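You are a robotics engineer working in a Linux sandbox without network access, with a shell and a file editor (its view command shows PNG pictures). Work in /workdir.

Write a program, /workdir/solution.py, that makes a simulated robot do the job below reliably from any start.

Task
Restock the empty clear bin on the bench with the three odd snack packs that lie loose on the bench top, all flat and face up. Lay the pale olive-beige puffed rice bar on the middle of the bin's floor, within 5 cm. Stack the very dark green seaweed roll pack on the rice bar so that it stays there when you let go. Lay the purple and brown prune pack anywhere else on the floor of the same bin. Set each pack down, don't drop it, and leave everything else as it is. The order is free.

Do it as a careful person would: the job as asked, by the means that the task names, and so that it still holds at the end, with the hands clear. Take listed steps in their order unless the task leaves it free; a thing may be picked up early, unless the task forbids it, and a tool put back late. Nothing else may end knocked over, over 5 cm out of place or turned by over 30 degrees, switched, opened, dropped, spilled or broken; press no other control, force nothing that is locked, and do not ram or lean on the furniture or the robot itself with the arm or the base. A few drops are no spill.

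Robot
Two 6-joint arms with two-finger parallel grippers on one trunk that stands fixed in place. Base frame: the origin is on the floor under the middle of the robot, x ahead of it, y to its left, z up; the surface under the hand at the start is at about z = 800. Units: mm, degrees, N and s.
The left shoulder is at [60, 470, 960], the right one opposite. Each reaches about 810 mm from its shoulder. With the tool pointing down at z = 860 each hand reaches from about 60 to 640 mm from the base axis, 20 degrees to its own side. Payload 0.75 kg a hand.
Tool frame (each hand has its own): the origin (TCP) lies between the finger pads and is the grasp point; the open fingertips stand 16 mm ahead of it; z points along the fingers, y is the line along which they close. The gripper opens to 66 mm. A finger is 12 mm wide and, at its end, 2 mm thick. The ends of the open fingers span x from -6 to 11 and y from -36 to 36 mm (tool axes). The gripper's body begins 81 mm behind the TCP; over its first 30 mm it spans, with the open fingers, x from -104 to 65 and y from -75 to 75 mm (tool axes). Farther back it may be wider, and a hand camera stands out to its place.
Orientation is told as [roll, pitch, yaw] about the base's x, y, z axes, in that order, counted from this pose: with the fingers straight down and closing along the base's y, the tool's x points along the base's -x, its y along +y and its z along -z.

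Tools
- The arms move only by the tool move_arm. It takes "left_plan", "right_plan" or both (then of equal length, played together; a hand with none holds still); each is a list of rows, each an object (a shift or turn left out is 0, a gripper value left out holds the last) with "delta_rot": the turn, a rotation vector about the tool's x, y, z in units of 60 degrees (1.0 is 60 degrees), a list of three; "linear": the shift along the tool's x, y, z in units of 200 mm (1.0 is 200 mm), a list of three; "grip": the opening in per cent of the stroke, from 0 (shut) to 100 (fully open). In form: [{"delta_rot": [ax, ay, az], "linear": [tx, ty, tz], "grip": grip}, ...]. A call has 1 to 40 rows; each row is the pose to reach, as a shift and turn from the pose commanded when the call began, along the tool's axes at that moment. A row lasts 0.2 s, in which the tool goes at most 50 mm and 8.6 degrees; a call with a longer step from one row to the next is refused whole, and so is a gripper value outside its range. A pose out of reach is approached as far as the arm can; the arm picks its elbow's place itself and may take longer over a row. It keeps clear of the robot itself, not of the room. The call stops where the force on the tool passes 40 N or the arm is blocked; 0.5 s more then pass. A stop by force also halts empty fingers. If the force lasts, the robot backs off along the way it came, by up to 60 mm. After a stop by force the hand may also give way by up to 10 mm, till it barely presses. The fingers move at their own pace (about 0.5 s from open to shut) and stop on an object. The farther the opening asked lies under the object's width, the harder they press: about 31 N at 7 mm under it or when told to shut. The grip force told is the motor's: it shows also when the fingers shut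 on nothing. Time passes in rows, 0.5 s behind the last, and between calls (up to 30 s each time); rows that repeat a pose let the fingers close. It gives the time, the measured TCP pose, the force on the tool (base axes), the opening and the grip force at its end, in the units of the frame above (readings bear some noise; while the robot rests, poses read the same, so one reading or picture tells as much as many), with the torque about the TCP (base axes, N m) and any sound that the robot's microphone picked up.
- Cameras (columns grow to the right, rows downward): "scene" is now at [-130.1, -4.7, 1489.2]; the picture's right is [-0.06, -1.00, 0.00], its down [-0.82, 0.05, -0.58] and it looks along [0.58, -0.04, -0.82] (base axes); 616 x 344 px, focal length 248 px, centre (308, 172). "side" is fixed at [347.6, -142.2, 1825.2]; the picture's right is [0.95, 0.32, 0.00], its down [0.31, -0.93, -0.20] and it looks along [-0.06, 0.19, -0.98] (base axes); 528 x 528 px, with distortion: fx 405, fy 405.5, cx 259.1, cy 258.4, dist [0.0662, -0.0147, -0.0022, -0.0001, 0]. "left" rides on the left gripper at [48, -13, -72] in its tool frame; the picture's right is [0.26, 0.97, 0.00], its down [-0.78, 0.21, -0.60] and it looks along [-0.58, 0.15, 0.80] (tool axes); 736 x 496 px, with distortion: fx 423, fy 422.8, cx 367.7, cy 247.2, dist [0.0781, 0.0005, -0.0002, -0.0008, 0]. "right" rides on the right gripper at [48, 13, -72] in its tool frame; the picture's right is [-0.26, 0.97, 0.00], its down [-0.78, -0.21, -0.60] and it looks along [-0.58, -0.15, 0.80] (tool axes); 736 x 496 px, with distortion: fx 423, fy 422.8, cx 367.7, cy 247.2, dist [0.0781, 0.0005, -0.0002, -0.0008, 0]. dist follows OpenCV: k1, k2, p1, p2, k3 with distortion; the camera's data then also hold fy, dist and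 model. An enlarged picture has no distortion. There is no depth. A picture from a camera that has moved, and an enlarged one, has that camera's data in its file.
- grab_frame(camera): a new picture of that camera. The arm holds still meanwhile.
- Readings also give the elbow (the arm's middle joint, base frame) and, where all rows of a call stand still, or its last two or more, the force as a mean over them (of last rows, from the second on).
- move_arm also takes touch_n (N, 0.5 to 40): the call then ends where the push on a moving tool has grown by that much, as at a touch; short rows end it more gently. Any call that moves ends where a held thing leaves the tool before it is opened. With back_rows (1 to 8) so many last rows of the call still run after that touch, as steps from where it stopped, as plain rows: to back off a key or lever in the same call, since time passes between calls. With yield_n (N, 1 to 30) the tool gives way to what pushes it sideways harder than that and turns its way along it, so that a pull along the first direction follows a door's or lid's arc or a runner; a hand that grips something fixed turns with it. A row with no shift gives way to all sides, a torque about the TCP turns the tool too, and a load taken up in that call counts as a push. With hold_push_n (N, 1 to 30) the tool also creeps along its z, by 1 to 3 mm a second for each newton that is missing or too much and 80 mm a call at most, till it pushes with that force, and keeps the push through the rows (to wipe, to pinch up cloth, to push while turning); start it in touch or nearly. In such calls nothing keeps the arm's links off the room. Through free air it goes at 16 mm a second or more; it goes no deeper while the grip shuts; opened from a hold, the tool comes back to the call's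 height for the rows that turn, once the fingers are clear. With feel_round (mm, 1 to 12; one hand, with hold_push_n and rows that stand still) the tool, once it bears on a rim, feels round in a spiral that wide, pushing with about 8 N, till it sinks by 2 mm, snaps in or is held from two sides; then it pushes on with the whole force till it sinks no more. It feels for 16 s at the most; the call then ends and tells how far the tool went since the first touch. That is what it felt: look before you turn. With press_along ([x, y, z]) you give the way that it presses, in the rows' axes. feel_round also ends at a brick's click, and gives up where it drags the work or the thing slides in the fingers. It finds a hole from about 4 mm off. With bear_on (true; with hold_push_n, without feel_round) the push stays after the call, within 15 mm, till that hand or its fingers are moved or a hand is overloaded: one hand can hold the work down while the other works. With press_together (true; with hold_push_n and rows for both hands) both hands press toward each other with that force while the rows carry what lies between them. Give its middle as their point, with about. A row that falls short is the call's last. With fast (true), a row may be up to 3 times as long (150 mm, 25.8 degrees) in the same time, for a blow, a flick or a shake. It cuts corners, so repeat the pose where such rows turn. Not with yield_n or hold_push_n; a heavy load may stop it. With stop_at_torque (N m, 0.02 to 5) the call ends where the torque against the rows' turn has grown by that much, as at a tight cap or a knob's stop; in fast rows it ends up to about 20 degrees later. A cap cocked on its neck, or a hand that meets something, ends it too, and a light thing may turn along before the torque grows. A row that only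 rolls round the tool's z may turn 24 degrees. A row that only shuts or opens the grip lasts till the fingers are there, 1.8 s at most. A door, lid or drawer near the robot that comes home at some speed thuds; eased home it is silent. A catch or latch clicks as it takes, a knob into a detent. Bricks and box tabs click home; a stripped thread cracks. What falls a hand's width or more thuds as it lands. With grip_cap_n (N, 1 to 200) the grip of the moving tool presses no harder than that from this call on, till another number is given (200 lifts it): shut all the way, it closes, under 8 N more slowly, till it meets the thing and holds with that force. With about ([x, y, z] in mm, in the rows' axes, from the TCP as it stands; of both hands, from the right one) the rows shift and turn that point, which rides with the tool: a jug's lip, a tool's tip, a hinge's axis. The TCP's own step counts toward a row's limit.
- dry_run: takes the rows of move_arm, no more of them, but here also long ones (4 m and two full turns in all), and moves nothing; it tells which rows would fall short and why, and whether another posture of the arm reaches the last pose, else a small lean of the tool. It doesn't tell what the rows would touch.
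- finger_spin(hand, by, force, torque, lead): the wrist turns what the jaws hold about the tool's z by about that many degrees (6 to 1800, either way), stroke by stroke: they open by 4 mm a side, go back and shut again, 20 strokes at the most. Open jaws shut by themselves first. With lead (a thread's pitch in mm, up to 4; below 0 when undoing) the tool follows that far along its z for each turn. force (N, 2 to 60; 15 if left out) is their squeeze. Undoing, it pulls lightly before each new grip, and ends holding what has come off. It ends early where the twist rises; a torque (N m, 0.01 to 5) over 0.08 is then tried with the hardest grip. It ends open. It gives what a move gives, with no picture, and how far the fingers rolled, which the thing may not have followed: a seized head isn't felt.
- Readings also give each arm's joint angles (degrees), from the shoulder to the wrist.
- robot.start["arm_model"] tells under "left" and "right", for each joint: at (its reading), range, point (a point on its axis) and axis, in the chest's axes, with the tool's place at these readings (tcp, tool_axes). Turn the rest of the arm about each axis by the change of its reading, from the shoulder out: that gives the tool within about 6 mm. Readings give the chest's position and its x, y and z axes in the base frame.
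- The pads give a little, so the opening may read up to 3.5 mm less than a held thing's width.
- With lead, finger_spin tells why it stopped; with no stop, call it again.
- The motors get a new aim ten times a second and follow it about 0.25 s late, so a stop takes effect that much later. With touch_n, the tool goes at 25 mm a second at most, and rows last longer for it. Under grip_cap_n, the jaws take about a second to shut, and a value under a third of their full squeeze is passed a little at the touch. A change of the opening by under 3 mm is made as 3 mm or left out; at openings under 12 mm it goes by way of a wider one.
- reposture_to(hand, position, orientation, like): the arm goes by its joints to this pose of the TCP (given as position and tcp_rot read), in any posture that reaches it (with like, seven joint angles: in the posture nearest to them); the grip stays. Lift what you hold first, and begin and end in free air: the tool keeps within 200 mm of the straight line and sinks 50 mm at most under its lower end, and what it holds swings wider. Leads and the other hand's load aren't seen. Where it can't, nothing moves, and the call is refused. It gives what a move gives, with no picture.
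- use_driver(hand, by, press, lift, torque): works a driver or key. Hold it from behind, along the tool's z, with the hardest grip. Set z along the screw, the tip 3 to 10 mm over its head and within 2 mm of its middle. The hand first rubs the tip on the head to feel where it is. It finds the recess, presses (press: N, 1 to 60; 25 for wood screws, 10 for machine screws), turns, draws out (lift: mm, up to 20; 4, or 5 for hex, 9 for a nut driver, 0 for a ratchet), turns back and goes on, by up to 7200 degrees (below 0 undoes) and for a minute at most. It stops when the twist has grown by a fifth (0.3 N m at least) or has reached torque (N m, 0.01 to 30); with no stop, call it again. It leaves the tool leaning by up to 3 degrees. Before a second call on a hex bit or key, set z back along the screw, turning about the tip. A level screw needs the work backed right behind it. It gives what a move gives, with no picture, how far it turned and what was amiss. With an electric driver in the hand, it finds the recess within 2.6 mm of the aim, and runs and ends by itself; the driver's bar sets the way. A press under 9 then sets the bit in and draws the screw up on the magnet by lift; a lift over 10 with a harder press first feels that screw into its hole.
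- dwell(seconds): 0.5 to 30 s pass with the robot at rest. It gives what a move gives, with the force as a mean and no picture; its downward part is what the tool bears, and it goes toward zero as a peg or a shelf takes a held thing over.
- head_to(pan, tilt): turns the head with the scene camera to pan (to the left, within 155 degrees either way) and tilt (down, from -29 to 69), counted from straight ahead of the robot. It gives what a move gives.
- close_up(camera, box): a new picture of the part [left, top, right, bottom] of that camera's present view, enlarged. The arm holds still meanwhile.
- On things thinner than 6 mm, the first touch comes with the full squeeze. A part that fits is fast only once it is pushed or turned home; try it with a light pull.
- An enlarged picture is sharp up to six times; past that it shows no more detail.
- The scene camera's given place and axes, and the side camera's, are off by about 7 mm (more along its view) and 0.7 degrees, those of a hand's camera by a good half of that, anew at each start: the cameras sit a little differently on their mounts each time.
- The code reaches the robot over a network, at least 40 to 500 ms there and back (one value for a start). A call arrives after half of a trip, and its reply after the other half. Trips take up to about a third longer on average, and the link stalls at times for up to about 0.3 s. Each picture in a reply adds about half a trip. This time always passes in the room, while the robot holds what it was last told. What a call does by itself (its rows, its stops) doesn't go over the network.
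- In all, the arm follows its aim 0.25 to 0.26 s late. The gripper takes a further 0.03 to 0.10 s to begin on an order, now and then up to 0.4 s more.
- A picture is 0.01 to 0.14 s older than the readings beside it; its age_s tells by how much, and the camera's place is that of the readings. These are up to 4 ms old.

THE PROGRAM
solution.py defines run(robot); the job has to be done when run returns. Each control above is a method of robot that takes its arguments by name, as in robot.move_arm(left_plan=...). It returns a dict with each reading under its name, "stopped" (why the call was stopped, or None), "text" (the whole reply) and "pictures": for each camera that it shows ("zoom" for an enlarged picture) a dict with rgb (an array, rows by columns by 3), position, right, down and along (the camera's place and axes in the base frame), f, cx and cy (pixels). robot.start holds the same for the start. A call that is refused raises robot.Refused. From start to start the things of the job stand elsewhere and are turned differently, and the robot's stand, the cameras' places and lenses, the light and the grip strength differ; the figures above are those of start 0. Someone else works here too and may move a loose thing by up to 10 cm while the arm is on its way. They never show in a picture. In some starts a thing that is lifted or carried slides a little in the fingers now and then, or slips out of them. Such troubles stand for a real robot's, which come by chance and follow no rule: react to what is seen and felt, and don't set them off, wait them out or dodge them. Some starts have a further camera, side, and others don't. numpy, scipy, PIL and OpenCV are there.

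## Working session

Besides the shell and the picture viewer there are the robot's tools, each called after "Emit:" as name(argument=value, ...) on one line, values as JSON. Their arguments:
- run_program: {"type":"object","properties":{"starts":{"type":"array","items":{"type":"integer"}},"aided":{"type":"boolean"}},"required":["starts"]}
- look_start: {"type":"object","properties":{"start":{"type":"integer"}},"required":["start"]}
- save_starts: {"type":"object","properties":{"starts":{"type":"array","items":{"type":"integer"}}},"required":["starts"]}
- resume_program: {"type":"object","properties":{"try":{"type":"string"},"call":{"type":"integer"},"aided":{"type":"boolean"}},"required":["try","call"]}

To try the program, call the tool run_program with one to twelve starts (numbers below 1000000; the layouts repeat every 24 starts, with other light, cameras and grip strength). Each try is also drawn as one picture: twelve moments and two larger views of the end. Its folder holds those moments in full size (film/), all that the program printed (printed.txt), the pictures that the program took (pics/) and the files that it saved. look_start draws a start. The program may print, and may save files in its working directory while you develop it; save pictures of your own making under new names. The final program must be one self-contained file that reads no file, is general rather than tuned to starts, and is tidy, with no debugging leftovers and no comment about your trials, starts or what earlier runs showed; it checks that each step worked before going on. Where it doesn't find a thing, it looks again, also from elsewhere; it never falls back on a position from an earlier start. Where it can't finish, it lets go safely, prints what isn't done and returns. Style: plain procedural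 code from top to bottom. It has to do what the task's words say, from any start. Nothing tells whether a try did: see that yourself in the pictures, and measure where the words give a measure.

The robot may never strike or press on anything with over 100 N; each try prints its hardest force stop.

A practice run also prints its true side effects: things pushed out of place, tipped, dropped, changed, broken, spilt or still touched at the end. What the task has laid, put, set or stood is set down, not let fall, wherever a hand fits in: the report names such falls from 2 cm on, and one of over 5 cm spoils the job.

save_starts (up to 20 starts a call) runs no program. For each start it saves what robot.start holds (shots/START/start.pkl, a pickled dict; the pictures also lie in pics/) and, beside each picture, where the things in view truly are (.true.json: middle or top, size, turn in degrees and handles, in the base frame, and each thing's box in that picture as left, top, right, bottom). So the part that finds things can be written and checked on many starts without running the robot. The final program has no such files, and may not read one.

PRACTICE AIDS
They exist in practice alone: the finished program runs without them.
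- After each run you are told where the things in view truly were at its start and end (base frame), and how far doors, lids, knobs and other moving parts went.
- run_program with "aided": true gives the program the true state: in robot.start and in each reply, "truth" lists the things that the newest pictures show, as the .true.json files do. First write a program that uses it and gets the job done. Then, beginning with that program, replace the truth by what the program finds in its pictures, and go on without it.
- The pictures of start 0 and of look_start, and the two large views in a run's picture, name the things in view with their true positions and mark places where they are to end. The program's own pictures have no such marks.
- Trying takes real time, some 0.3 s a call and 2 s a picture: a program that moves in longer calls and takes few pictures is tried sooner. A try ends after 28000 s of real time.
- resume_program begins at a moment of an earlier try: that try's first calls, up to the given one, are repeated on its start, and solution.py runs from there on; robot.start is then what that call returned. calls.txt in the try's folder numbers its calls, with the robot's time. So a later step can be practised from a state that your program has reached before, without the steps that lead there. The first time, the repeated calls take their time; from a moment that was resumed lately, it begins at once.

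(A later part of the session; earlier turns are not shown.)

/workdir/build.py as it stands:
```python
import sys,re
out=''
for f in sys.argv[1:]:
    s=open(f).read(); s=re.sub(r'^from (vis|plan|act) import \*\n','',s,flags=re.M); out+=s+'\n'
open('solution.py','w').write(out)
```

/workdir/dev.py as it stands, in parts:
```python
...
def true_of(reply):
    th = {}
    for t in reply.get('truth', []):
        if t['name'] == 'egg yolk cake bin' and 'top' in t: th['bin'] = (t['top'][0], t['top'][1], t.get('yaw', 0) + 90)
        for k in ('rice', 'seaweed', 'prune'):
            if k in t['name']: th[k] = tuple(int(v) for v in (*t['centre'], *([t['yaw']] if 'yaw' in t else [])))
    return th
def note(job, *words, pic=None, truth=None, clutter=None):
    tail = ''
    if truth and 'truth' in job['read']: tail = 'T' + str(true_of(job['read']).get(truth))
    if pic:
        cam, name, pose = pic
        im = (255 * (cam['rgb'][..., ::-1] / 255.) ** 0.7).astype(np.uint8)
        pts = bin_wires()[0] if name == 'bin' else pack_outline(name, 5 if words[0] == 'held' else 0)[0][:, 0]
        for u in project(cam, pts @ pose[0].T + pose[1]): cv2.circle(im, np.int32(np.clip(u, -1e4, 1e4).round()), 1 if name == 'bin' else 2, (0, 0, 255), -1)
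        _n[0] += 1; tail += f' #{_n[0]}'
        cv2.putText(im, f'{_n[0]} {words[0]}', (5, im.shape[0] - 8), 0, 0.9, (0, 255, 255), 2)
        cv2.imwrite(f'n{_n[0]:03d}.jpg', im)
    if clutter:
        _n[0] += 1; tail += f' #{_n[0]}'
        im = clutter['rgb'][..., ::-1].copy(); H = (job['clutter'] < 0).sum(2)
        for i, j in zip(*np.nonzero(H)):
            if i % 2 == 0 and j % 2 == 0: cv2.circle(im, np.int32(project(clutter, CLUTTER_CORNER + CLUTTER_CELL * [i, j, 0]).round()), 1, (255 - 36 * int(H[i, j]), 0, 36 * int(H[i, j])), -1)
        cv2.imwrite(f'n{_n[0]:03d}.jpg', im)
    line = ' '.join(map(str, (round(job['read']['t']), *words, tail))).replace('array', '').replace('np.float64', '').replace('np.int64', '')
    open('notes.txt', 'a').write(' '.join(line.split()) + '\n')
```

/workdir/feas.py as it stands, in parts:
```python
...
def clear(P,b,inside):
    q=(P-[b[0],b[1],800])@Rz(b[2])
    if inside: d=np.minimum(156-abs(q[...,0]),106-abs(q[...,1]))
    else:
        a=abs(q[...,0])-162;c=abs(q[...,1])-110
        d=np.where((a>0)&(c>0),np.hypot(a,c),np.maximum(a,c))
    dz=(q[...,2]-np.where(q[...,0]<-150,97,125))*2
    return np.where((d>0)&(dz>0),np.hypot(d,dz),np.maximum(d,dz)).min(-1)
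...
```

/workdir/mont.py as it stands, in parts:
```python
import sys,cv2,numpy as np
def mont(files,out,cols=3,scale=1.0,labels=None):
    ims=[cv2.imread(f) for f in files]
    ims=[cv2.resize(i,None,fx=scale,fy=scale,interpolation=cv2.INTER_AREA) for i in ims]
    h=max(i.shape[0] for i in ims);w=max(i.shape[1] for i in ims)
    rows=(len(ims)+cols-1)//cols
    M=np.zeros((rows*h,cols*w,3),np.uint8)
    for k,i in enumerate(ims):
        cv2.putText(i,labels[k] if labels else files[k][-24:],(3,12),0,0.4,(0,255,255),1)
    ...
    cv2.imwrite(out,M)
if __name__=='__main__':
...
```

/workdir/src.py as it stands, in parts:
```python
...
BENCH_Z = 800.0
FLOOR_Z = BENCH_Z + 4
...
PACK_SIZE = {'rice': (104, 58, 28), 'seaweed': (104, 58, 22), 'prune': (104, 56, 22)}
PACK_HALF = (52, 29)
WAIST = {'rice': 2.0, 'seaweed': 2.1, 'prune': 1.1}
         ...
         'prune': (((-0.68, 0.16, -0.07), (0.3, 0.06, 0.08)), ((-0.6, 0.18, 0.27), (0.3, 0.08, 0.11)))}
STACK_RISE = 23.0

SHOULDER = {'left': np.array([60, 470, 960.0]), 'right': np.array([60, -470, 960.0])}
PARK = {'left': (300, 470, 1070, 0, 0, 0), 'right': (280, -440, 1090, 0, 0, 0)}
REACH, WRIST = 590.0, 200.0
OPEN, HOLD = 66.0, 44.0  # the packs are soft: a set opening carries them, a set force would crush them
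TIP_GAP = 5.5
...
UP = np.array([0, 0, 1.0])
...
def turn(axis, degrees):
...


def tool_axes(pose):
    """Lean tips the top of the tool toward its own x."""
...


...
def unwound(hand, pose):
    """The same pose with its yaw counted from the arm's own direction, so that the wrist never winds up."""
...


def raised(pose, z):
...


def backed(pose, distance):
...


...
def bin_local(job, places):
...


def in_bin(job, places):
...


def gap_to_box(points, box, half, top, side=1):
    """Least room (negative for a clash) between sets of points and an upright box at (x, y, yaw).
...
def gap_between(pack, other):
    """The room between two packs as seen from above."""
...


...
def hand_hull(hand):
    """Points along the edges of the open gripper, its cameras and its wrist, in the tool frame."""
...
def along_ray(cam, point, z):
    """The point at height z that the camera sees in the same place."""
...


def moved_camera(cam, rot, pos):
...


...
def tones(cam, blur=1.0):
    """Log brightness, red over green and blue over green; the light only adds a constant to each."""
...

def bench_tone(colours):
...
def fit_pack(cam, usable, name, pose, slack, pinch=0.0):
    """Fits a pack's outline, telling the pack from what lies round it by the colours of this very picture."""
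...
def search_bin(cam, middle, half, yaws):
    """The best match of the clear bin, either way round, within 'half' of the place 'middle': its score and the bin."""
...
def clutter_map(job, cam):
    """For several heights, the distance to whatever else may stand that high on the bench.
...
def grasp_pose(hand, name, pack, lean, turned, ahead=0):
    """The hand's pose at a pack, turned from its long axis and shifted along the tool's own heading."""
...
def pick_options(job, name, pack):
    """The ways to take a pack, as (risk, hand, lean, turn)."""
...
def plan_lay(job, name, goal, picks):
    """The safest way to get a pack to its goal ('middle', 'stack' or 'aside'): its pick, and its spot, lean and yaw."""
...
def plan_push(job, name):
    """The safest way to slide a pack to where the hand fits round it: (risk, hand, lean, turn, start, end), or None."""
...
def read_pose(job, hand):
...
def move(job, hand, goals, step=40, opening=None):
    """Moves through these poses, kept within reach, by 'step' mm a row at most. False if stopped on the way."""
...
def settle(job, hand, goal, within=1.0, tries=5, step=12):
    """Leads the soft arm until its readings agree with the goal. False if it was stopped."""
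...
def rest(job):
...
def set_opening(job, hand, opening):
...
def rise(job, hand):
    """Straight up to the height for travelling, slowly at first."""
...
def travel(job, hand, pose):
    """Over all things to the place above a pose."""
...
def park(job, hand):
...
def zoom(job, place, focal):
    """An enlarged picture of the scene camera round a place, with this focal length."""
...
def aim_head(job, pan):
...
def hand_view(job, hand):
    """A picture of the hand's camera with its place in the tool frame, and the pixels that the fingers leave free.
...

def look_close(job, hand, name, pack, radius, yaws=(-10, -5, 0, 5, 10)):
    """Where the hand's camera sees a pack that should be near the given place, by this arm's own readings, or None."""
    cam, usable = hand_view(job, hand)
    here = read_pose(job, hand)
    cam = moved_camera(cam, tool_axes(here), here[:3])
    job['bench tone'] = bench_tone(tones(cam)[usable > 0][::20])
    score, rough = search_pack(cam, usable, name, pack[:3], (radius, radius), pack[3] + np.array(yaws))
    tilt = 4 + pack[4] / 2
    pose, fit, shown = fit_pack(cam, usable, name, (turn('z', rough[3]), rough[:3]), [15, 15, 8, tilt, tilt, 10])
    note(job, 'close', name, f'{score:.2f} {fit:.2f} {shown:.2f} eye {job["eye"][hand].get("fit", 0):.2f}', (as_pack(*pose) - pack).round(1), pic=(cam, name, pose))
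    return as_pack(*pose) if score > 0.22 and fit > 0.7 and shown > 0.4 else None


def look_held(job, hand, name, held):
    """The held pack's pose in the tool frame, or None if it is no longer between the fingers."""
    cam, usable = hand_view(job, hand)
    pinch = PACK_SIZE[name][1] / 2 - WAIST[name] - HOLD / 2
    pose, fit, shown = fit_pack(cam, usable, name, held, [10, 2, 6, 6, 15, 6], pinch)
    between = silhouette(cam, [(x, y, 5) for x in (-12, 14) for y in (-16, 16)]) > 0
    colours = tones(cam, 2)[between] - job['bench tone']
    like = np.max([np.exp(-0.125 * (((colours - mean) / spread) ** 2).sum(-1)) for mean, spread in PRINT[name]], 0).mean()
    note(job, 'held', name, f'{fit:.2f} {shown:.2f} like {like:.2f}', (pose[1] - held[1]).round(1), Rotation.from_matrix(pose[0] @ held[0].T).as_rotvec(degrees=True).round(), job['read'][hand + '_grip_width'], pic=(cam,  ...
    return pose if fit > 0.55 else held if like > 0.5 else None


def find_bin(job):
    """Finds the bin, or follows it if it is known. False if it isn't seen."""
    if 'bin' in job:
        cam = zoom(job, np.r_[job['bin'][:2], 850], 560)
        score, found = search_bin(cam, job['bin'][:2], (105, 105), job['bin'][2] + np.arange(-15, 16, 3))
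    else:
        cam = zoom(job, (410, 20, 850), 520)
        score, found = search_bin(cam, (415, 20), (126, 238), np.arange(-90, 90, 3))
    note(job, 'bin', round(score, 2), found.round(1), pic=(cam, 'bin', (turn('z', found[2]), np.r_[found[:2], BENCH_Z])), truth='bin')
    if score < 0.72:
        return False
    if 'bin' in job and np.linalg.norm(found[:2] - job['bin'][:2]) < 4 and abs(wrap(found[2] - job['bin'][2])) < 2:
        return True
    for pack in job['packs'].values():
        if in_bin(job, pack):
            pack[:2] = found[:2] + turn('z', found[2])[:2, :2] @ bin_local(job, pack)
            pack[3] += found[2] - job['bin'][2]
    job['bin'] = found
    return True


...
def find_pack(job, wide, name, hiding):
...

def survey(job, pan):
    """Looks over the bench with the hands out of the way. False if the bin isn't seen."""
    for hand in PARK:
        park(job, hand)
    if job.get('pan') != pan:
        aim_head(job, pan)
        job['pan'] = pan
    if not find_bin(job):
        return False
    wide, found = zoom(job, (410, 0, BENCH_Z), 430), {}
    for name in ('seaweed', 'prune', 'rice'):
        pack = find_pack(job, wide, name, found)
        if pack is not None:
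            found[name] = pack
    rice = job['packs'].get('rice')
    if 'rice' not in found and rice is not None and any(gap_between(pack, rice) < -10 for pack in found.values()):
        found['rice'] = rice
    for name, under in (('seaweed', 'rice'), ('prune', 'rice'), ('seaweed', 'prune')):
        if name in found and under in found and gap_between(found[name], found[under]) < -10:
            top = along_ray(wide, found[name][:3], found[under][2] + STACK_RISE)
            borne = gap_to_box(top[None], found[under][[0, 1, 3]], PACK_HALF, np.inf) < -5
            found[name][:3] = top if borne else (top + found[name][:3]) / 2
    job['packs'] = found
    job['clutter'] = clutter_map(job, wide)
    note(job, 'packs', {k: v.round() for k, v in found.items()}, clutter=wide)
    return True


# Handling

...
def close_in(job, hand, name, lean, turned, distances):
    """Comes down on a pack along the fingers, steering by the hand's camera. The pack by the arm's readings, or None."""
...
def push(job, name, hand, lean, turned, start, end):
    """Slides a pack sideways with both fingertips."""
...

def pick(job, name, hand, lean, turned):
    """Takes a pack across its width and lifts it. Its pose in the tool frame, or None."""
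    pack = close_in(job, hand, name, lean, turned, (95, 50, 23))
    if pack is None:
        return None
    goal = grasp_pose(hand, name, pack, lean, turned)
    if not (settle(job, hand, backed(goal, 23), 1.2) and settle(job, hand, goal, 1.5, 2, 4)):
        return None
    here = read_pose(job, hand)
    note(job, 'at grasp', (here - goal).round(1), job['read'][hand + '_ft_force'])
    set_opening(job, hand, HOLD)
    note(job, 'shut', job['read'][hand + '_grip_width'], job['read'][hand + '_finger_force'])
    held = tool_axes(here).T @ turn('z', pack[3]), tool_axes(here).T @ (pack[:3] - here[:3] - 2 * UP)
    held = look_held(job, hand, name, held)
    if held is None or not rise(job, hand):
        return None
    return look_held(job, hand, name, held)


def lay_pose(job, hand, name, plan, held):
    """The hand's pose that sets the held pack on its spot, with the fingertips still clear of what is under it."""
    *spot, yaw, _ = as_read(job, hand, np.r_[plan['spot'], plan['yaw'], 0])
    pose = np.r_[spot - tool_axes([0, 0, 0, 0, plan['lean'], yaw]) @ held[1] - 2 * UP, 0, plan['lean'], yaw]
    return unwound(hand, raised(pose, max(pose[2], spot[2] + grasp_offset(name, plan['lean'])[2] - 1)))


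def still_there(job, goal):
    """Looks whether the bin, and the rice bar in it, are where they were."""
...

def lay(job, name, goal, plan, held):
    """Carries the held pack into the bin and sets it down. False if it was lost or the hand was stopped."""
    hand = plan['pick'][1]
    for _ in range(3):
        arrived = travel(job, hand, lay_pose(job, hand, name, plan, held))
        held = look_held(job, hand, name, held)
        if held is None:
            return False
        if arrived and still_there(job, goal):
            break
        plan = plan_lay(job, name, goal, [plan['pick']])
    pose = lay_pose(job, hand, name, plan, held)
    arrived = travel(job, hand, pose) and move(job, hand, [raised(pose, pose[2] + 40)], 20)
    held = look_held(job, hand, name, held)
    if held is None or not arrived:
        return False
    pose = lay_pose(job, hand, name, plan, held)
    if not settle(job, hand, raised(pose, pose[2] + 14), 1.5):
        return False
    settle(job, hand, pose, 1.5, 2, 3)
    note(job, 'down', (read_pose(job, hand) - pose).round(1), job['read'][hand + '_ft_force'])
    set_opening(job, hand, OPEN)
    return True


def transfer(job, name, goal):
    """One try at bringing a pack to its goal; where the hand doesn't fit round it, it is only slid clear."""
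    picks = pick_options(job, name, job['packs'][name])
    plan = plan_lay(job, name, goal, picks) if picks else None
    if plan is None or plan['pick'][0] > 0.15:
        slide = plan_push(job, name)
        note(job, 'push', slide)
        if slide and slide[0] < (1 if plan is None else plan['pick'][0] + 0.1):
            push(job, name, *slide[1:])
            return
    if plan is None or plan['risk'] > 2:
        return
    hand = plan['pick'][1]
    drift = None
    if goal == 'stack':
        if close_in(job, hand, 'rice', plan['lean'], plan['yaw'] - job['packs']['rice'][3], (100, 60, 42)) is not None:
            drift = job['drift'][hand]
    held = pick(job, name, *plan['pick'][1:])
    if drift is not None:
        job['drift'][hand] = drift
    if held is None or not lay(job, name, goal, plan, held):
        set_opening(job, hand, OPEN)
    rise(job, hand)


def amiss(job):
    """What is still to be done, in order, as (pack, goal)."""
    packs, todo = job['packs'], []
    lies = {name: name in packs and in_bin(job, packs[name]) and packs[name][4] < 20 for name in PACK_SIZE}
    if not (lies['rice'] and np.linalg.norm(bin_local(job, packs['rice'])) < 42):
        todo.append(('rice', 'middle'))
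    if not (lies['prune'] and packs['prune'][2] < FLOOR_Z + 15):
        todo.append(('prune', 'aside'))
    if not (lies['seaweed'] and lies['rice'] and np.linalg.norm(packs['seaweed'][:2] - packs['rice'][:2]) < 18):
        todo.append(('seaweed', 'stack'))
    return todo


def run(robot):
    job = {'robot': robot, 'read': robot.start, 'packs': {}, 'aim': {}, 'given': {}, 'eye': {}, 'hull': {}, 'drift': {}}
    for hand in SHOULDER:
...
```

Emit:
resume_program(try="010_start12", call=41)

```text
start 12: the program ran to its end; ended at 100 s after 43 calls; force stops 0; side effects: none; picture: runs/011_start12/film.png
truly, at the start (base frame, mm): puffed rice bar middle [321.0, 228.0, 814.0], turned -105.0 degrees; egg yolk cake bin top [400.0, 0.0, 804.0], turned -90.0 degrees; seaweed roll pack middle [433.0, -216.0, 811.0], turned -41.0 degrees; prune pack middle [276.0, -318.0, 811.0], turned -11.0 degrees; egg yolk cake bin middle [398.0, 0.0, 862.0], turned -90.0 degrees; cracker key middle [621.0, 23.0, 880.0], slid to -0.0 (shut 0.0, open 2.0); bayberry key middle [621.0, 65.0, 880.0], slid to -0.0 (shut 0.0, open 2.0); tare key middle [621.0, -19.0, 880.0], slid to -0.0 (shut 0.0, open 2.0); egg cake pack middle [556.0, -288.0, 819.0], turned -93.0 degrees; bayberry sachet middle [565.0, -187.0, 812.0], turned -86.0 degrees; egg cake key middle [621.0, 107.0, 880.0], slid to -0.0 (shut 0.0, open 2.0); print key middle [621.0, -61.0, 880.0], slid to -0.0 (shut 0.0, open 2.0); ginger key middle [621.0, 149.0, 880.0], slid to -0.0 (shut 0.0, open 2.0); returns tray middle [600.0, -245.0, 815.0], turned -90.0 degrees; wafer key middle [621.0, 191.0, 880.0], slid to -0.0 (shut 0.0, open 2.0); soda cracker pack middle [645.0, -290.0, 816.0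], turned -88.0 degrees
truly, at the end (base frame, mm): puffed rice bar middle [376.0, -15.0, 816.0]; egg yolk cake bin top [400.0, 0.0, 804.0], turned -90.0 degrees; seaweed roll pack middle [433.0, -216.0, 811.0], turned -41.0 degrees; prune pack middle [276.0, -318.0, 811.0], turned -11.0 degrees; egg yolk cake bin middle [398.0, 0.0, 862.0], turned -90.0 degrees; tare key middle [621.0, -19.0, 880.0], slid to -0.0 (shut 0.0, open 2.0); cracker key middle [621.0, 23.0, 880.0], slid to -0.0 (shut 0.0, open 2.0); print key middle [621.0, -61.0, 880.0], slid to -0.0 (shut 0.0, open 2.0); bayberry key middle [621.0, 65.0, 880.0], slid to -0.0 (shut 0.0, open 2.0); bayberry sachet middle [565.0, -187.0, 812.0], turned -86.0 degrees; egg cake key middle [621.0, 107.0, 880.0], slid to -0.0 (shut 0.0, open 2.0); ginger key middle [621.0, 149.0, 880.0], slid to -0.0 (shut 0.0, open 2.0); wafer key middle [621.0, 191.0, 880.0], slid to -0.0 (shut 0.0, open 2.0); returns tray middle [600.0, -245.0, 815.0], turned -90.0 degrees; egg cake pack middle [556.0, -288.0, 819.0], turned -93.0 degrees; paper bag middle [590.0, -500.0, 890.0]
truly, parts that move: cracker key slides from 0 (shut) to 2 (open) mm: -0 at the start, -0 to -0 on the way, -0 at the end; bayberry key slides from 0 (shut) to 2 (open) mm: -0 at the start, -0 to -0 on the way, -0 at the end; tare key slides from 0 (shut) to 2 (open) mm: -0 at the start, -0 to -0 on the way, -0 at the end; egg cake key slides from 0 (shut) to 2 (open) mm: -0 at the start, -0 to -0 on the way, -0 at the end; print key slides from 0 (shut) to 2 (open) mm: -0 at the start, -0 to -0 on the way, -0 at the end; ginger key slides from 0 (shut) to 2 (open) mm: -0 at the start, -0 to -0 on the way, -0 at the end; wafer key slides from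 0 (shut) to 2 (open) mm: -0 at the start, -0 to -0 on the way, -0 at the end; top middle bench drawer slides from 0 (shut) to 400 (open) mm: 0 at the start, 0 to 0 on the way, 0 at the end
44 44.0 [0.7, 0.4, 0.4, 0.8, 0.3]
40 38.5 [0.8, 0.6, 0.5, 0.7, 0.5]
36 35.5 [0.8, 1.2, 0.9, 0.7, 0.6]
empty 44 43.7 [0.0, 0.1, 0.0, 0.0, 0.1]
empty 36 35.5 [0.1, 0.0, 0.1, 0.0, 0.0]
```

Emit:
resume_program(try="010_start12", call=84)

```text
start 12: the program ran to its end; ended at 148 s after 43 calls; force stops 0; side effects: none; picture: runs/012_start12/film.png
truly, at the start (base frame, mm): puffed rice bar middle [321.0, 228.0, 814.0], turned -105.0 degrees; egg yolk cake bin top [400.0, 0.0, 804.0], turned -90.0 degrees; seaweed roll pack middle [433.0, -216.0, 811.0], turned -41.0 degrees; prune pack middle [276.0, -318.0, 811.0], turned -11.0 degrees; egg yolk cake bin middle [398.0, 0.0, 862.0], turned -90.0 degrees; cracker key middle [621.0, 23.0, 880.0], slid to -0.0 (shut 0.0, open 2.0); bayberry key middle [621.0, 65.0, 880.0], slid to -0.0 (shut 0.0, open 2.0); tare key middle [621.0, -19.0, 880.0], slid to -0.0 (shut 0.0, open 2.0); egg cake pack middle [556.0, -288.0, 819.0], turned -93.0 degrees; bayberry sachet middle [565.0, -187.0, 812.0], turned -86.0 degrees; egg cake key middle [621.0, 107.0, 880.0], slid to -0.0 (shut 0.0, open 2.0); print key middle [621.0, -61.0, 880.0], slid to -0.0 (shut 0.0, open 2.0); ginger key middle [621.0, 149.0, 880.0], slid to -0.0 (shut 0.0, open 2.0); returns tray middle [600.0, -245.0, 815.0], turned -90.0 degrees; wafer key middle [621.0, 191.0, 880.0], slid to -0.0 (shut 0.0, open 2.0); soda cracker pack middle [645.0, -290.0, 816.0], turned -88.0 degrees
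truly, at the end (base frame, mm): puffed rice bar middle [374.0, -11.0, 816.0]; egg yolk cake bin top [400.0, 0.0, 804.0], turned -90.0 degrees; seaweed roll pack middle [433.0, -216.0, 811.0], turned -41.0 degrees; prune pack middle [478.0, 29.0, 813.0]; egg yolk cake bin middle [398.0, 0.0, 862.0], turned -90.0 degrees; cracker key middle [621.0, 23.0, 880.0], slid to -0.0 (shut 0.0, open 2.0); bayberry key middle [621.0, 65.0, 880.0], slid to -0.0 (shut 0.0, open 2.0); tare key middle [621.0, -19.0, 880.0], slid to -0.0 (shut 0.0, open 2.0); egg cake key middle [621.0, 107.0, 880.0], slid to -0.0 (shut 0.0, open 2.0); print key middle [621.0, -61.0, 880.0], slid to -0.0 (shut 0.0, open 2.0); ginger key middle [621.0, 149.0, 880.0], slid to -0.0 (shut 0.0, open 2.0); wafer key middle [621.0, 191.0, 880.0], slid to -0.0 (shut 0.0, open 2.0); bayberry sachet middle [565.0, -187.0, 812.0], turned -86.0 degrees; returns tray middle [600.0, -245.0, 815.0], turned -90.0 degrees; price scale middle [765.0, 65.0, 925.0], turned -90.0 degrees; bayberry sachet middle [540.0, 338.0, 849.0], turned 173.0 degrees
truly, parts that move: cracker key slides from 0 (shut) to 2 (open) mm: -0 at the start, -0 to -0 on the way, -0 at the end; bayberry key slides from 0 (shut) to 2 (open) mm: -0 at the start, -0 to -0 on the way, -0 at the end; tare key slides from 0 (shut) to 2 (open) mm: -0 at the start, -0 to -0 on the way, -0 at the end; egg cake key slides from 0 (shut) to 2 (open) mm: -0 at the start, -0 to -0 on the way, -0 at the end; print key slides from 0 (shut) to 2 (open) mm: -0 at the start, -0 to -0 on the way, -0 at the end; ginger key slides from 0 (shut) to 2 (open) mm: -0 at the start, -0 to -0 on the way, -0 at the end; wafer key slides from 0 (shut) to 2 (open) mm: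 -0 at the start, -0 to -0 on the way, -0 at the end; top middle bench drawer slides from 0 (shut) to 400 (open) mm: 0 at the start, 0 to 0 on the way, 0 at the end
44 44.0 [0.3, 0.7, 0.2, 0.5, 0.6]
40 38.1 [0.1, 0.3, 0.3, 0.4, 0.7]
36 35.5 [0.6, 0.5, 1.1, 0.5, 0.7]
empty 44 44.0 [0.1, 0.0, 0.1, 0.1, 0.2]
empty 36 35.9 [0.1, 0.0, 0.0, 0.0, 0.1]
```

Emit:
resume_program(try="010_start12", call=148)

```text
start 12: the program ran to its end; ended at 218 s after 43 calls; force stops 0; side effects: none; picture: runs/013_start12/film.png
truly, at the start (base frame, mm): puffed rice bar middle [321.0, 228.0, 814.0], turned -105.0 degrees; egg yolk cake bin top [400.0, 0.0, 804.0], turned -90.0 degrees; seaweed roll pack middle [433.0, -216.0, 811.0], turned -41.0 degrees; prune pack middle [276.0, -318.0, 811.0], turned -11.0 degrees; egg yolk cake bin middle [398.0, 0.0, 862.0], turned -90.0 degrees; cracker key middle [621.0, 23.0, 880.0], slid to -0.0 (shut 0.0, open 2.0); bayberry key middle [621.0, 65.0, 880.0], slid to -0.0 (shut 0.0, open 2.0); tare key middle [621.0, -19.0, 880.0], slid to -0.0 (shut 0.0, open 2.0); egg cake pack middle [556.0, -288.0, 819.0], turned -93.0 degrees; bayberry sachet middle [565.0, -187.0, 812.0], turned -86.0 degrees; egg cake key middle [621.0, 107.0, 880.0], slid to -0.0 (shut 0.0, open 2.0); print key middle [621.0, -61.0, 880.0], slid to -0.0 (shut 0.0, open 2.0); ginger key middle [621.0, 149.0, 880.0], slid to -0.0 (shut 0.0, open 2.0); returns tray middle [600.0, -245.0, 815.0], turned -90.0 degrees; wafer key middle [621.0, 191.0, 880.0], slid to -0.0 (shut 0.0, open 2.0); soda cracker pack middle [645.0, -290.0, 816.0], turned -88.0 degrees
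truly, at the end (base frame, mm): puffed rice bar middle [374.0, -11.0, 815.0]; egg yolk cake bin top [400.0, 0.0, 804.0], turned -90.0 degrees; seaweed roll pack middle [377.0, -11.0, 836.0]; prune pack middle [479.0, 29.0, 813.0]; egg yolk cake bin middle [398.0, 0.0, 862.0], turned -90.0 degrees; tare key middle [621.0, -19.0, 880.0], slid to -0.0 (shut 0.0, open 2.0); cracker key middle [621.0, 23.0, 880.0], slid to -0.0 (shut 0.0, open 2.0); print key middle [621.0, -61.0, 880.0], slid to -0.0 (shut 0.0, open 2.0); bayberry key middle [621.0, 65.0, 880.0], slid to -0.0 (shut 0.0, open 2.0); bayberry sachet middle [565.0, -187.0, 812.0], turned -86.0 degrees; egg cake key middle [621.0, 107.0, 880.0], slid to -0.0 (shut 0.0, open 2.0); ginger key middle [621.0, 149.0, 880.0], slid to -0.0 (shut 0.0, open 2.0); wafer key middle [621.0, 191.0, 880.0], slid to -0.0 (shut 0.0, open 2.0); bayberry sachet middle [567.0, 449.0, 880.0], turned 61.0 degrees; returns tray middle [600.0, -245.0, 815.0], turned -90.0 degrees; egg cake pack middle [556.0, -288.0, 819.0], turned -93.0 degrees
truly, parts that move: cracker key slides from 0 (shut) to 2 (open) mm: -0 at the start, -0 to -0 on the way, -0 at the end; bayberry key slides from 0 (shut) to 2 (open) mm: -0 at the start, -0 to -0 on the way, -0 at the end; tare key slides from 0 (shut) to 2 (open) mm: -0 at the start, -0 to -0 on the way, -0 at the end; egg cake key slides from 0 (shut) to 2 (open) mm: -0 at the start, -0 to -0 on the way, -0 at the end; print key slides from 0 (shut) to 2 (open) mm: -0 at the start, -0 to -0 on the way, -0 at the end; ginger key slides from 0 (shut) to 2 (open) mm: -0 at the start, -0 to -0 on the way, -0 at the end; wafer key slides from 0 (shut) to 2 (open) mm: -0 at the start, -0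 to -0 on the way, -0 at the end
44 44.0 [0.3, 0.2, 0.5, 0.4, 0.7]
40 38.5 [0.5, 0.7, 0.3, 0.4, 0.9]
36 35.5 [0.4, 0.4, 0.6, 0.8, 0.1]
empty 44 44.0 [0.1, 0.0, 0.0, 0.0, 0.1]
empty 36 35.9 [0.1, 0.0, 0.1, 0.0, 0.1]
```

```bash
cd /workdir && python mont.py my/a.png 1 1.0 runs/011_start12/m.png runs/012_start12/m.png runs/013_start12/m.png
```

```text
(no output)
```

View /workdir/my/a.png

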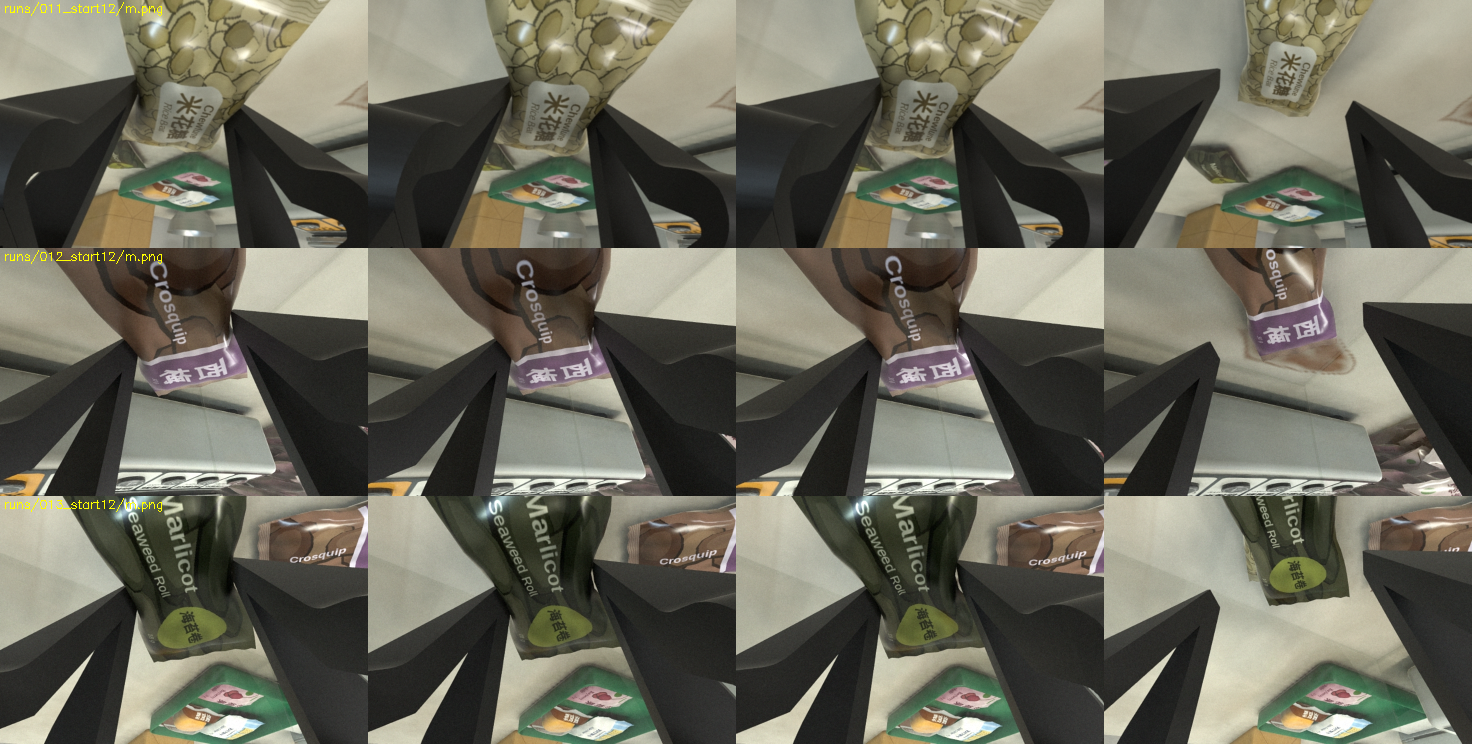

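```bash
cd /workdir && cp src.py src_v1.py && python - <<'EOF'
s=open('src.py').read()
def rep(a,b,new):
    global s
    i=s.index(a); j=s.index(b,i) if b else len(s)
    s=s[:i]+new+s[j:]
s=s.replace("OPEN, HOLD = 66.0, 44.0","OPEN, HOLD = 66.0, 42.0")
rep("def look_held(","def find_bin(",'''def feels_held(job, hand):
    """A soft pack presses the fingers so lightly that it takes several readings to tell."""
    forces = []
    for _ in range(6):
        rest(job)
        forces.append(job['read'][hand + '_finger_force'])
    note(job, 'feel', forces)
    return np.mean(forces) > 0.16


def look_held(job, hand, name, held):
    """The held pack's pose in the tool frame, or None if it is neither seen nor felt between the fingers."""
    cam, usable = hand_view(job, hand)
    pinch = PACK_SIZE[name][1] / 2 - WAIST[name] - HOLD / 2
    pose, fit, shown = fit_pack(cam, usable, name, held, [8, 2, 5, 6, 15, 6], pinch)
    note(job, 'held', name, f'{fit:.2f} {shown:.2f}', (pose[1] - held[1]).round(1), Rotation.from_matrix(pose[0] @ held[0].T).as_rotvec(degrees=True).round(), job['read'][hand + '_grip_width'], job['read'][hand + '_finger_force'], pic=(cam, name, pose), truth=name, hand=hand, held=pose)
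    return pose if fit > 0.75 else held if feels_held(job, hand) else None


''')
s=s.replace("    job['bench tone'] = bench_tone(tones(cam)[usable > 0][::20])\n","")
rep("def find_bin(","    if 'bin' in job and np.linalg.norm",'''def find_bin(job):
    """Finds the bin, or follows it if it is known. False if it isn't seen."""
    score = 0
    if 'bin' in job:
        cam = zoom(job, np.r_[job['bin'][:2], 850], 560)
        score, found = search_bin(cam, job['bin'][:2], (105, 105), job['bin'][2] + np.arange(-15, 16, 3))
    if score < 0.75:
        cam = zoom(job, (410, 20, 850), 520)
        score, found = search_bin(cam, (415, 20), (126, 238), np.arange(-90, 90, 3))
    note(job, 'bin', round(score, 2), found.round(1), pic=(cam, 'bin', (turn('z', found[2]), np.r_[found[:2], BENCH_Z])), truth='bin')
    if score < 0.75:
        return False
''')
rep("def survey(","# Handling",'''def look_around(job, name):
    """Seeks a pack with the hands' cameras from above the bench. The pack, or None."""
    for hand, side in (('left', 1), ('right', -1)):
        pack = None
        for x, y in ((290, 360), (330, 130), (190, 150)):
            if pack is None and travel(job, hand, unwound(hand, np.array([x, side * y, 1060, 0, -10, 0]))):
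                guess = np.array([x + 80, side * y, BENCH_Z + 13, 0, 0])
                pack = look_close(job, hand, name, guess, 170, np.arange(0, 360, 8), 0.35)
        park(job, hand)
        if pack is not None:
            return pack - job['drift'][hand]
    return None


def survey(job, doubt):
    """Looks over the bench with the hands out of the way; the more doubt, the more views. False if the bin isn't seen."""
    for hand in PARK:
        park(job, hand)
    aim_head(job, (0, 18, -18)[doubt % 3])
    if not find_bin(job):
        return False
    wide, found = zoom(job, (410, 0, BENCH_Z), 430), {}
    for name in ('seaweed', 'prune', 'rice'):
        pack = find_pack(job, wide, name, found)
        if pack is not None:
            found[name] = pack
    for name, known in job['packs'].items():
        if name not in found and any(gap_between(pack, known) < -10 for pack in found.values()):
            found[name] = known
    for name, under in (('seaweed', 'rice'), ('prune', 'rice'), ('seaweed', 'prune')):
        if name in found and under in found and gap_between(found[name], found[under]) < -10:
            top = along_ray(wide, found[name][:3], found[under][2] + STACK_RISE)
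            borne = gap_to_box(top[None], found[under][[0, 1, 3]], PACK_HALF, np.inf) < -5
            found[name][:3] = top if borne else (top + found[name][:3]) / 2
    for name in PACK_SIZE:
        pack = look_around(job, name) if name not in found and doubt > 1 else None
        if pack is not None:
            found[name] = pack
    job['packs'] = found
    job['clutter'] = clutter_map(job, wide)
    note(job, 'packs', {k: v.round() for k, v in found.items()}, clutter=wide)
    return True


''')
s=s.replace("def look_close(job, hand, name, pack, radius, yaws=(-10, -5, 0, 5, 10)):","def look_close(job, hand, name, pack, radius, yaws=(-10, -5, 0, 5, 10), least=0.22):")
s=s.replace("if score > 0.22 and fit > 0.7 and shown > 0.4","if score > least and fit > 0.7 and shown > 0.4")
rep("def pick(","def lay_pose(",'''def pick(job, name, hand, lean, turned):
    """Takes a pack across its width and lifts it. Its pose in the tool frame, or None."""
    pack = close_in(job, hand, name, lean, turned, (95, 50, 23))
    if pack is None:
        return None
    goal = grasp_pose(hand, name, pack, lean, turned)
    if not (settle(job, hand, backed(goal, 23), 1.2) and settle(job, hand, goal, 1.5, 2, 4)):
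        return None
    here = read_pose(job, hand)
    note(job, 'at grasp', (here - goal).round(1), job['read'][hand + '_ft_force'])
    set_opening(job, hand, HOLD)
    held = tool_axes(here).T @ turn('z', pack[3]), tool_axes(here).T @ (pack[:3] - here[:3] - 2 * UP)
    held = look_held(job, hand, name, held)
    if held is not None:
        rise(job, hand)
        held = look_held(job, hand, name, held)
    return held


''')
rep("def lay(","def transfer(",'''def lower(job, hand, name, plan, held):
    """Brings the held pack down to its spot. False if the hand was stopped while still high above it."""
    pose = lay_pose(job, hand, name, plan, held)
    if not (travel(job, hand, pose) and move(job, hand, [raised(pose, pose[2] + 40)], 20)):
        return False
    held = look_held(job, hand, name, held)
    if held is None:
        return True
    pose = lay_pose(job, hand, name, plan, held)
    if settle(job, hand, raised(pose, pose[2] + 14), 1.5):
        settle(job, hand, pose, 1.5, 2, 3)
    note(job, 'down', (read_pose(job, hand) - pose).round(1), job['read'][hand + '_ft_force'], truth=name)
    return read_pose(job, hand)[2] < pose[2] + 16


def lay(job, name, goal, plan, held):
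    """Carries the held pack to its goal, till it is down or lost. If the way stays barred, it goes back where it lay."""
    _, hand, lean, turned = plan['pick']
    for _ in range(4):
        arrived = travel(job, hand, lay_pose(job, hand, name, plan, held))
        held = look_held(job, hand, name, held)
        if held is None or (still_there(job, goal) and arrived and lower(job, hand, name, plan, held)):
            return
        plan = plan_lay(job, name, goal, [plan['pick']])
        if plan['risk'] > 2:
            break
    pack = job['packs'][name]
    for _ in range(3):
        if lower(job, hand, name, {'spot': pack[:3], 'lean': lean, 'yaw': pack[3] + turned}, held):
            return


''')
rep("def transfer(",None,'''def transfer(job, name, goal):
    """One try at bringing a pack to its goal; where the hand doesn't fit round it, it is only slid clear.

    False if there is no safe way to do either."""
    picks = pick_options(job, name, job['packs'][name])
    plan = plan_lay(job, name, goal, picks) if picks else None
    if plan is None or plan['pick'][0] > 0.15:
        slide = plan_push(job, name)
        note(job, 'push', slide)
        if slide and slide[0] < (1 if plan is None else plan['pick'][0] + 0.1):
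            push(job, name, *slide[1:])
            return True
    if plan is None or plan['risk'] > 2:
        return False
    hand = plan['pick'][1]
    # An arm's error changes with its posture, so it first sees the rice bar from where it is going to stack on it.
    if goal == 'stack':
        close_in(job, hand, 'rice', plan['lean'], plan['yaw'] - job['packs']['rice'][3], (100, 60, 42))
    drift = job['drift'][hand]
    held = pick(job, name, *plan['pick'][1:])
    if goal == 'stack':
        job['drift'][hand] = drift
    if held is not None:
        lay(job, name, goal, plan, held)
    set_opening(job, hand, OPEN)
    rise(job, hand)
    return True


def amiss(job):
    """What is still to be done, in order, as (pack, goal)."""
    packs, todo = job['packs'], []
    lies = {name: name in packs and in_bin(job, packs[name]) and packs[name][4] < 20 for name in PACK_SIZE}
    stacked = lies['seaweed'] and lies['rice'] and np.linalg.norm(packs['seaweed'][:2] - packs['rice'][:2]) < 18
    if not (lies['rice'] and np.linalg.norm(bin_local(job, packs['rice'])) < (47 if stacked else 40)):
        todo.append(('rice', 'middle'))
    if not (lies['prune'] and packs['prune'][2] < FLOOR_Z + 15):
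        todo.append(('prune', 'aside'))
    if not stacked:
        todo.append(('seaweed', 'stack'))
    return todo


def next_steps(job, todo):
    """The steps that can be taken now, the best first. What lies on the rice bar or in its place goes aside first."""
    packs = job['packs']
    steps = [step for step in todo if step[0] in packs]
    if ('rice', 'middle') not in todo:
        return steps
    steps = [step for step in steps if step[1] != 'stack']
    spots = [np.r_[job['bin'][:2], 0, job['bin'][2]], *([packs['rice']] if 'rice' in packs else [])]
    return [(name, 'aside') for name in ('seaweed', 'prune')
            if name in packs and min(gap_between(packs[name], spot) for spot in spots) < 0] + steps


def run(robot):
    job = {'robot': robot, 'read': robot.start, 'packs': {}, 'aim': {}, 'given': {}, 'eye': {}, 'hull': {}, 'drift': {}}
    for hand in SHOULDER:
        pose = job['aim'][hand] = read_pose(job, hand)
        job['given'][hand] = moved_camera(robot.start['pictures'][hand], tool_axes(pose).T, -pose[:3] @ tool_axes(pose))
        job['eye'][hand], job['hull'][hand], job['drift'][hand] = dict(job['given'][hand]), hand_hull(hand), np.zeros(5)

    todo, doubt = amiss(job), 0
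    for rounds_left in range(MAX_ROUNDS, -1, -1):
        seen = survey(job, doubt)
        todo = amiss(job) if seen else todo
        note(job, 'TODO', todo)
        if not todo or not rounds_left or doubt > 3:
            break
        look_again = not seen or (len(job['packs']) < 3 and doubt < 2)
        acted = not look_again and any(transfer(job, *step) for step in next_steps(job, todo))
        doubt = 0 if acted else doubt + 1

    for name, goal in todo:
        print(f'Not done: the {name} pack is not seen lying {GOAL_WORDS[goal]}.')
    if not todo:
        print('Done: the three packs lie in the bin as asked.')
''')
s=s.replace("STACK_RISE = 23.0\n","""STACK_RISE = 23.0
GOAL_WORDS = {'middle': "on the middle of the bin's floor", 'aside': "on the bin's floor", 'stack': 'on the rice bar'}
MAX_ROUNDS = 16
""")
open('src.py','w').write(s)
d=open('dev.py').read()
d=d.replace("clutter=None):","clutter=None, hand=None, held=None):")
d=d.replace("    if pic:\n","""    if held is not None and 'truth' in job['read'] and truth in true_of(job['read']):
        here = read_pose(job, hand); tail += ' inhand ' + str((tool_axes(here).T @ (np.array(true_of(job['read'])[truth][:3]) - here[:3])).round()) + ' est ' + str(held[1].round())
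    if pic:
""",1)
open('dev.py','w').write(d)
EOF
python build.py src.py dev.py && python -c "import solution"; cat > summ.py <<'EOF'
import sys,re,glob
# compact per-run summary from notes
for d in sorted(glob.glob(f'runs/{sys.argv[1]}_start*'), key=lambda p:int(p.split('start')[1])):
    try: L=open(d+'/notes.txt').read().splitlines()
    except: print(d,'no notes'); continue
    plans=[l for l in L if ' plan ' in l]
    held=[float(l.split()[3]) for l in L if l.split()[1]=='held']
    close=[(float(l.split()[3]),float(l.split()[4])) for l in L if l.split()[1]=='close']
    bins=[float(l.split()[2]) for l in L if l.split()[1]=='bin']
    print(d[5:], 't',L[-1].split()[0],'rounds',sum(' TODO' in l for l in L),'plans',' '.join(l.split()[2][0]+l.split()[5] for l in plans),
      'push',sum(l.split()[1]=='push' and 'None' not in l for l in L),'stops',sum(' STOP' in l for l in L),'minbin',min(bins),'close',min(c[0] for c in close) if close else None,min(c[1] for c in close) if close else None,
      'feel',[round(sum(eval(l.split('feel')[1]))/6,2) for l in L if l.split()[1]=='feel'], open(d+'/printed.txt').read()[:60].replace('\n','|'))
EOF
```

```text
(no output)
```

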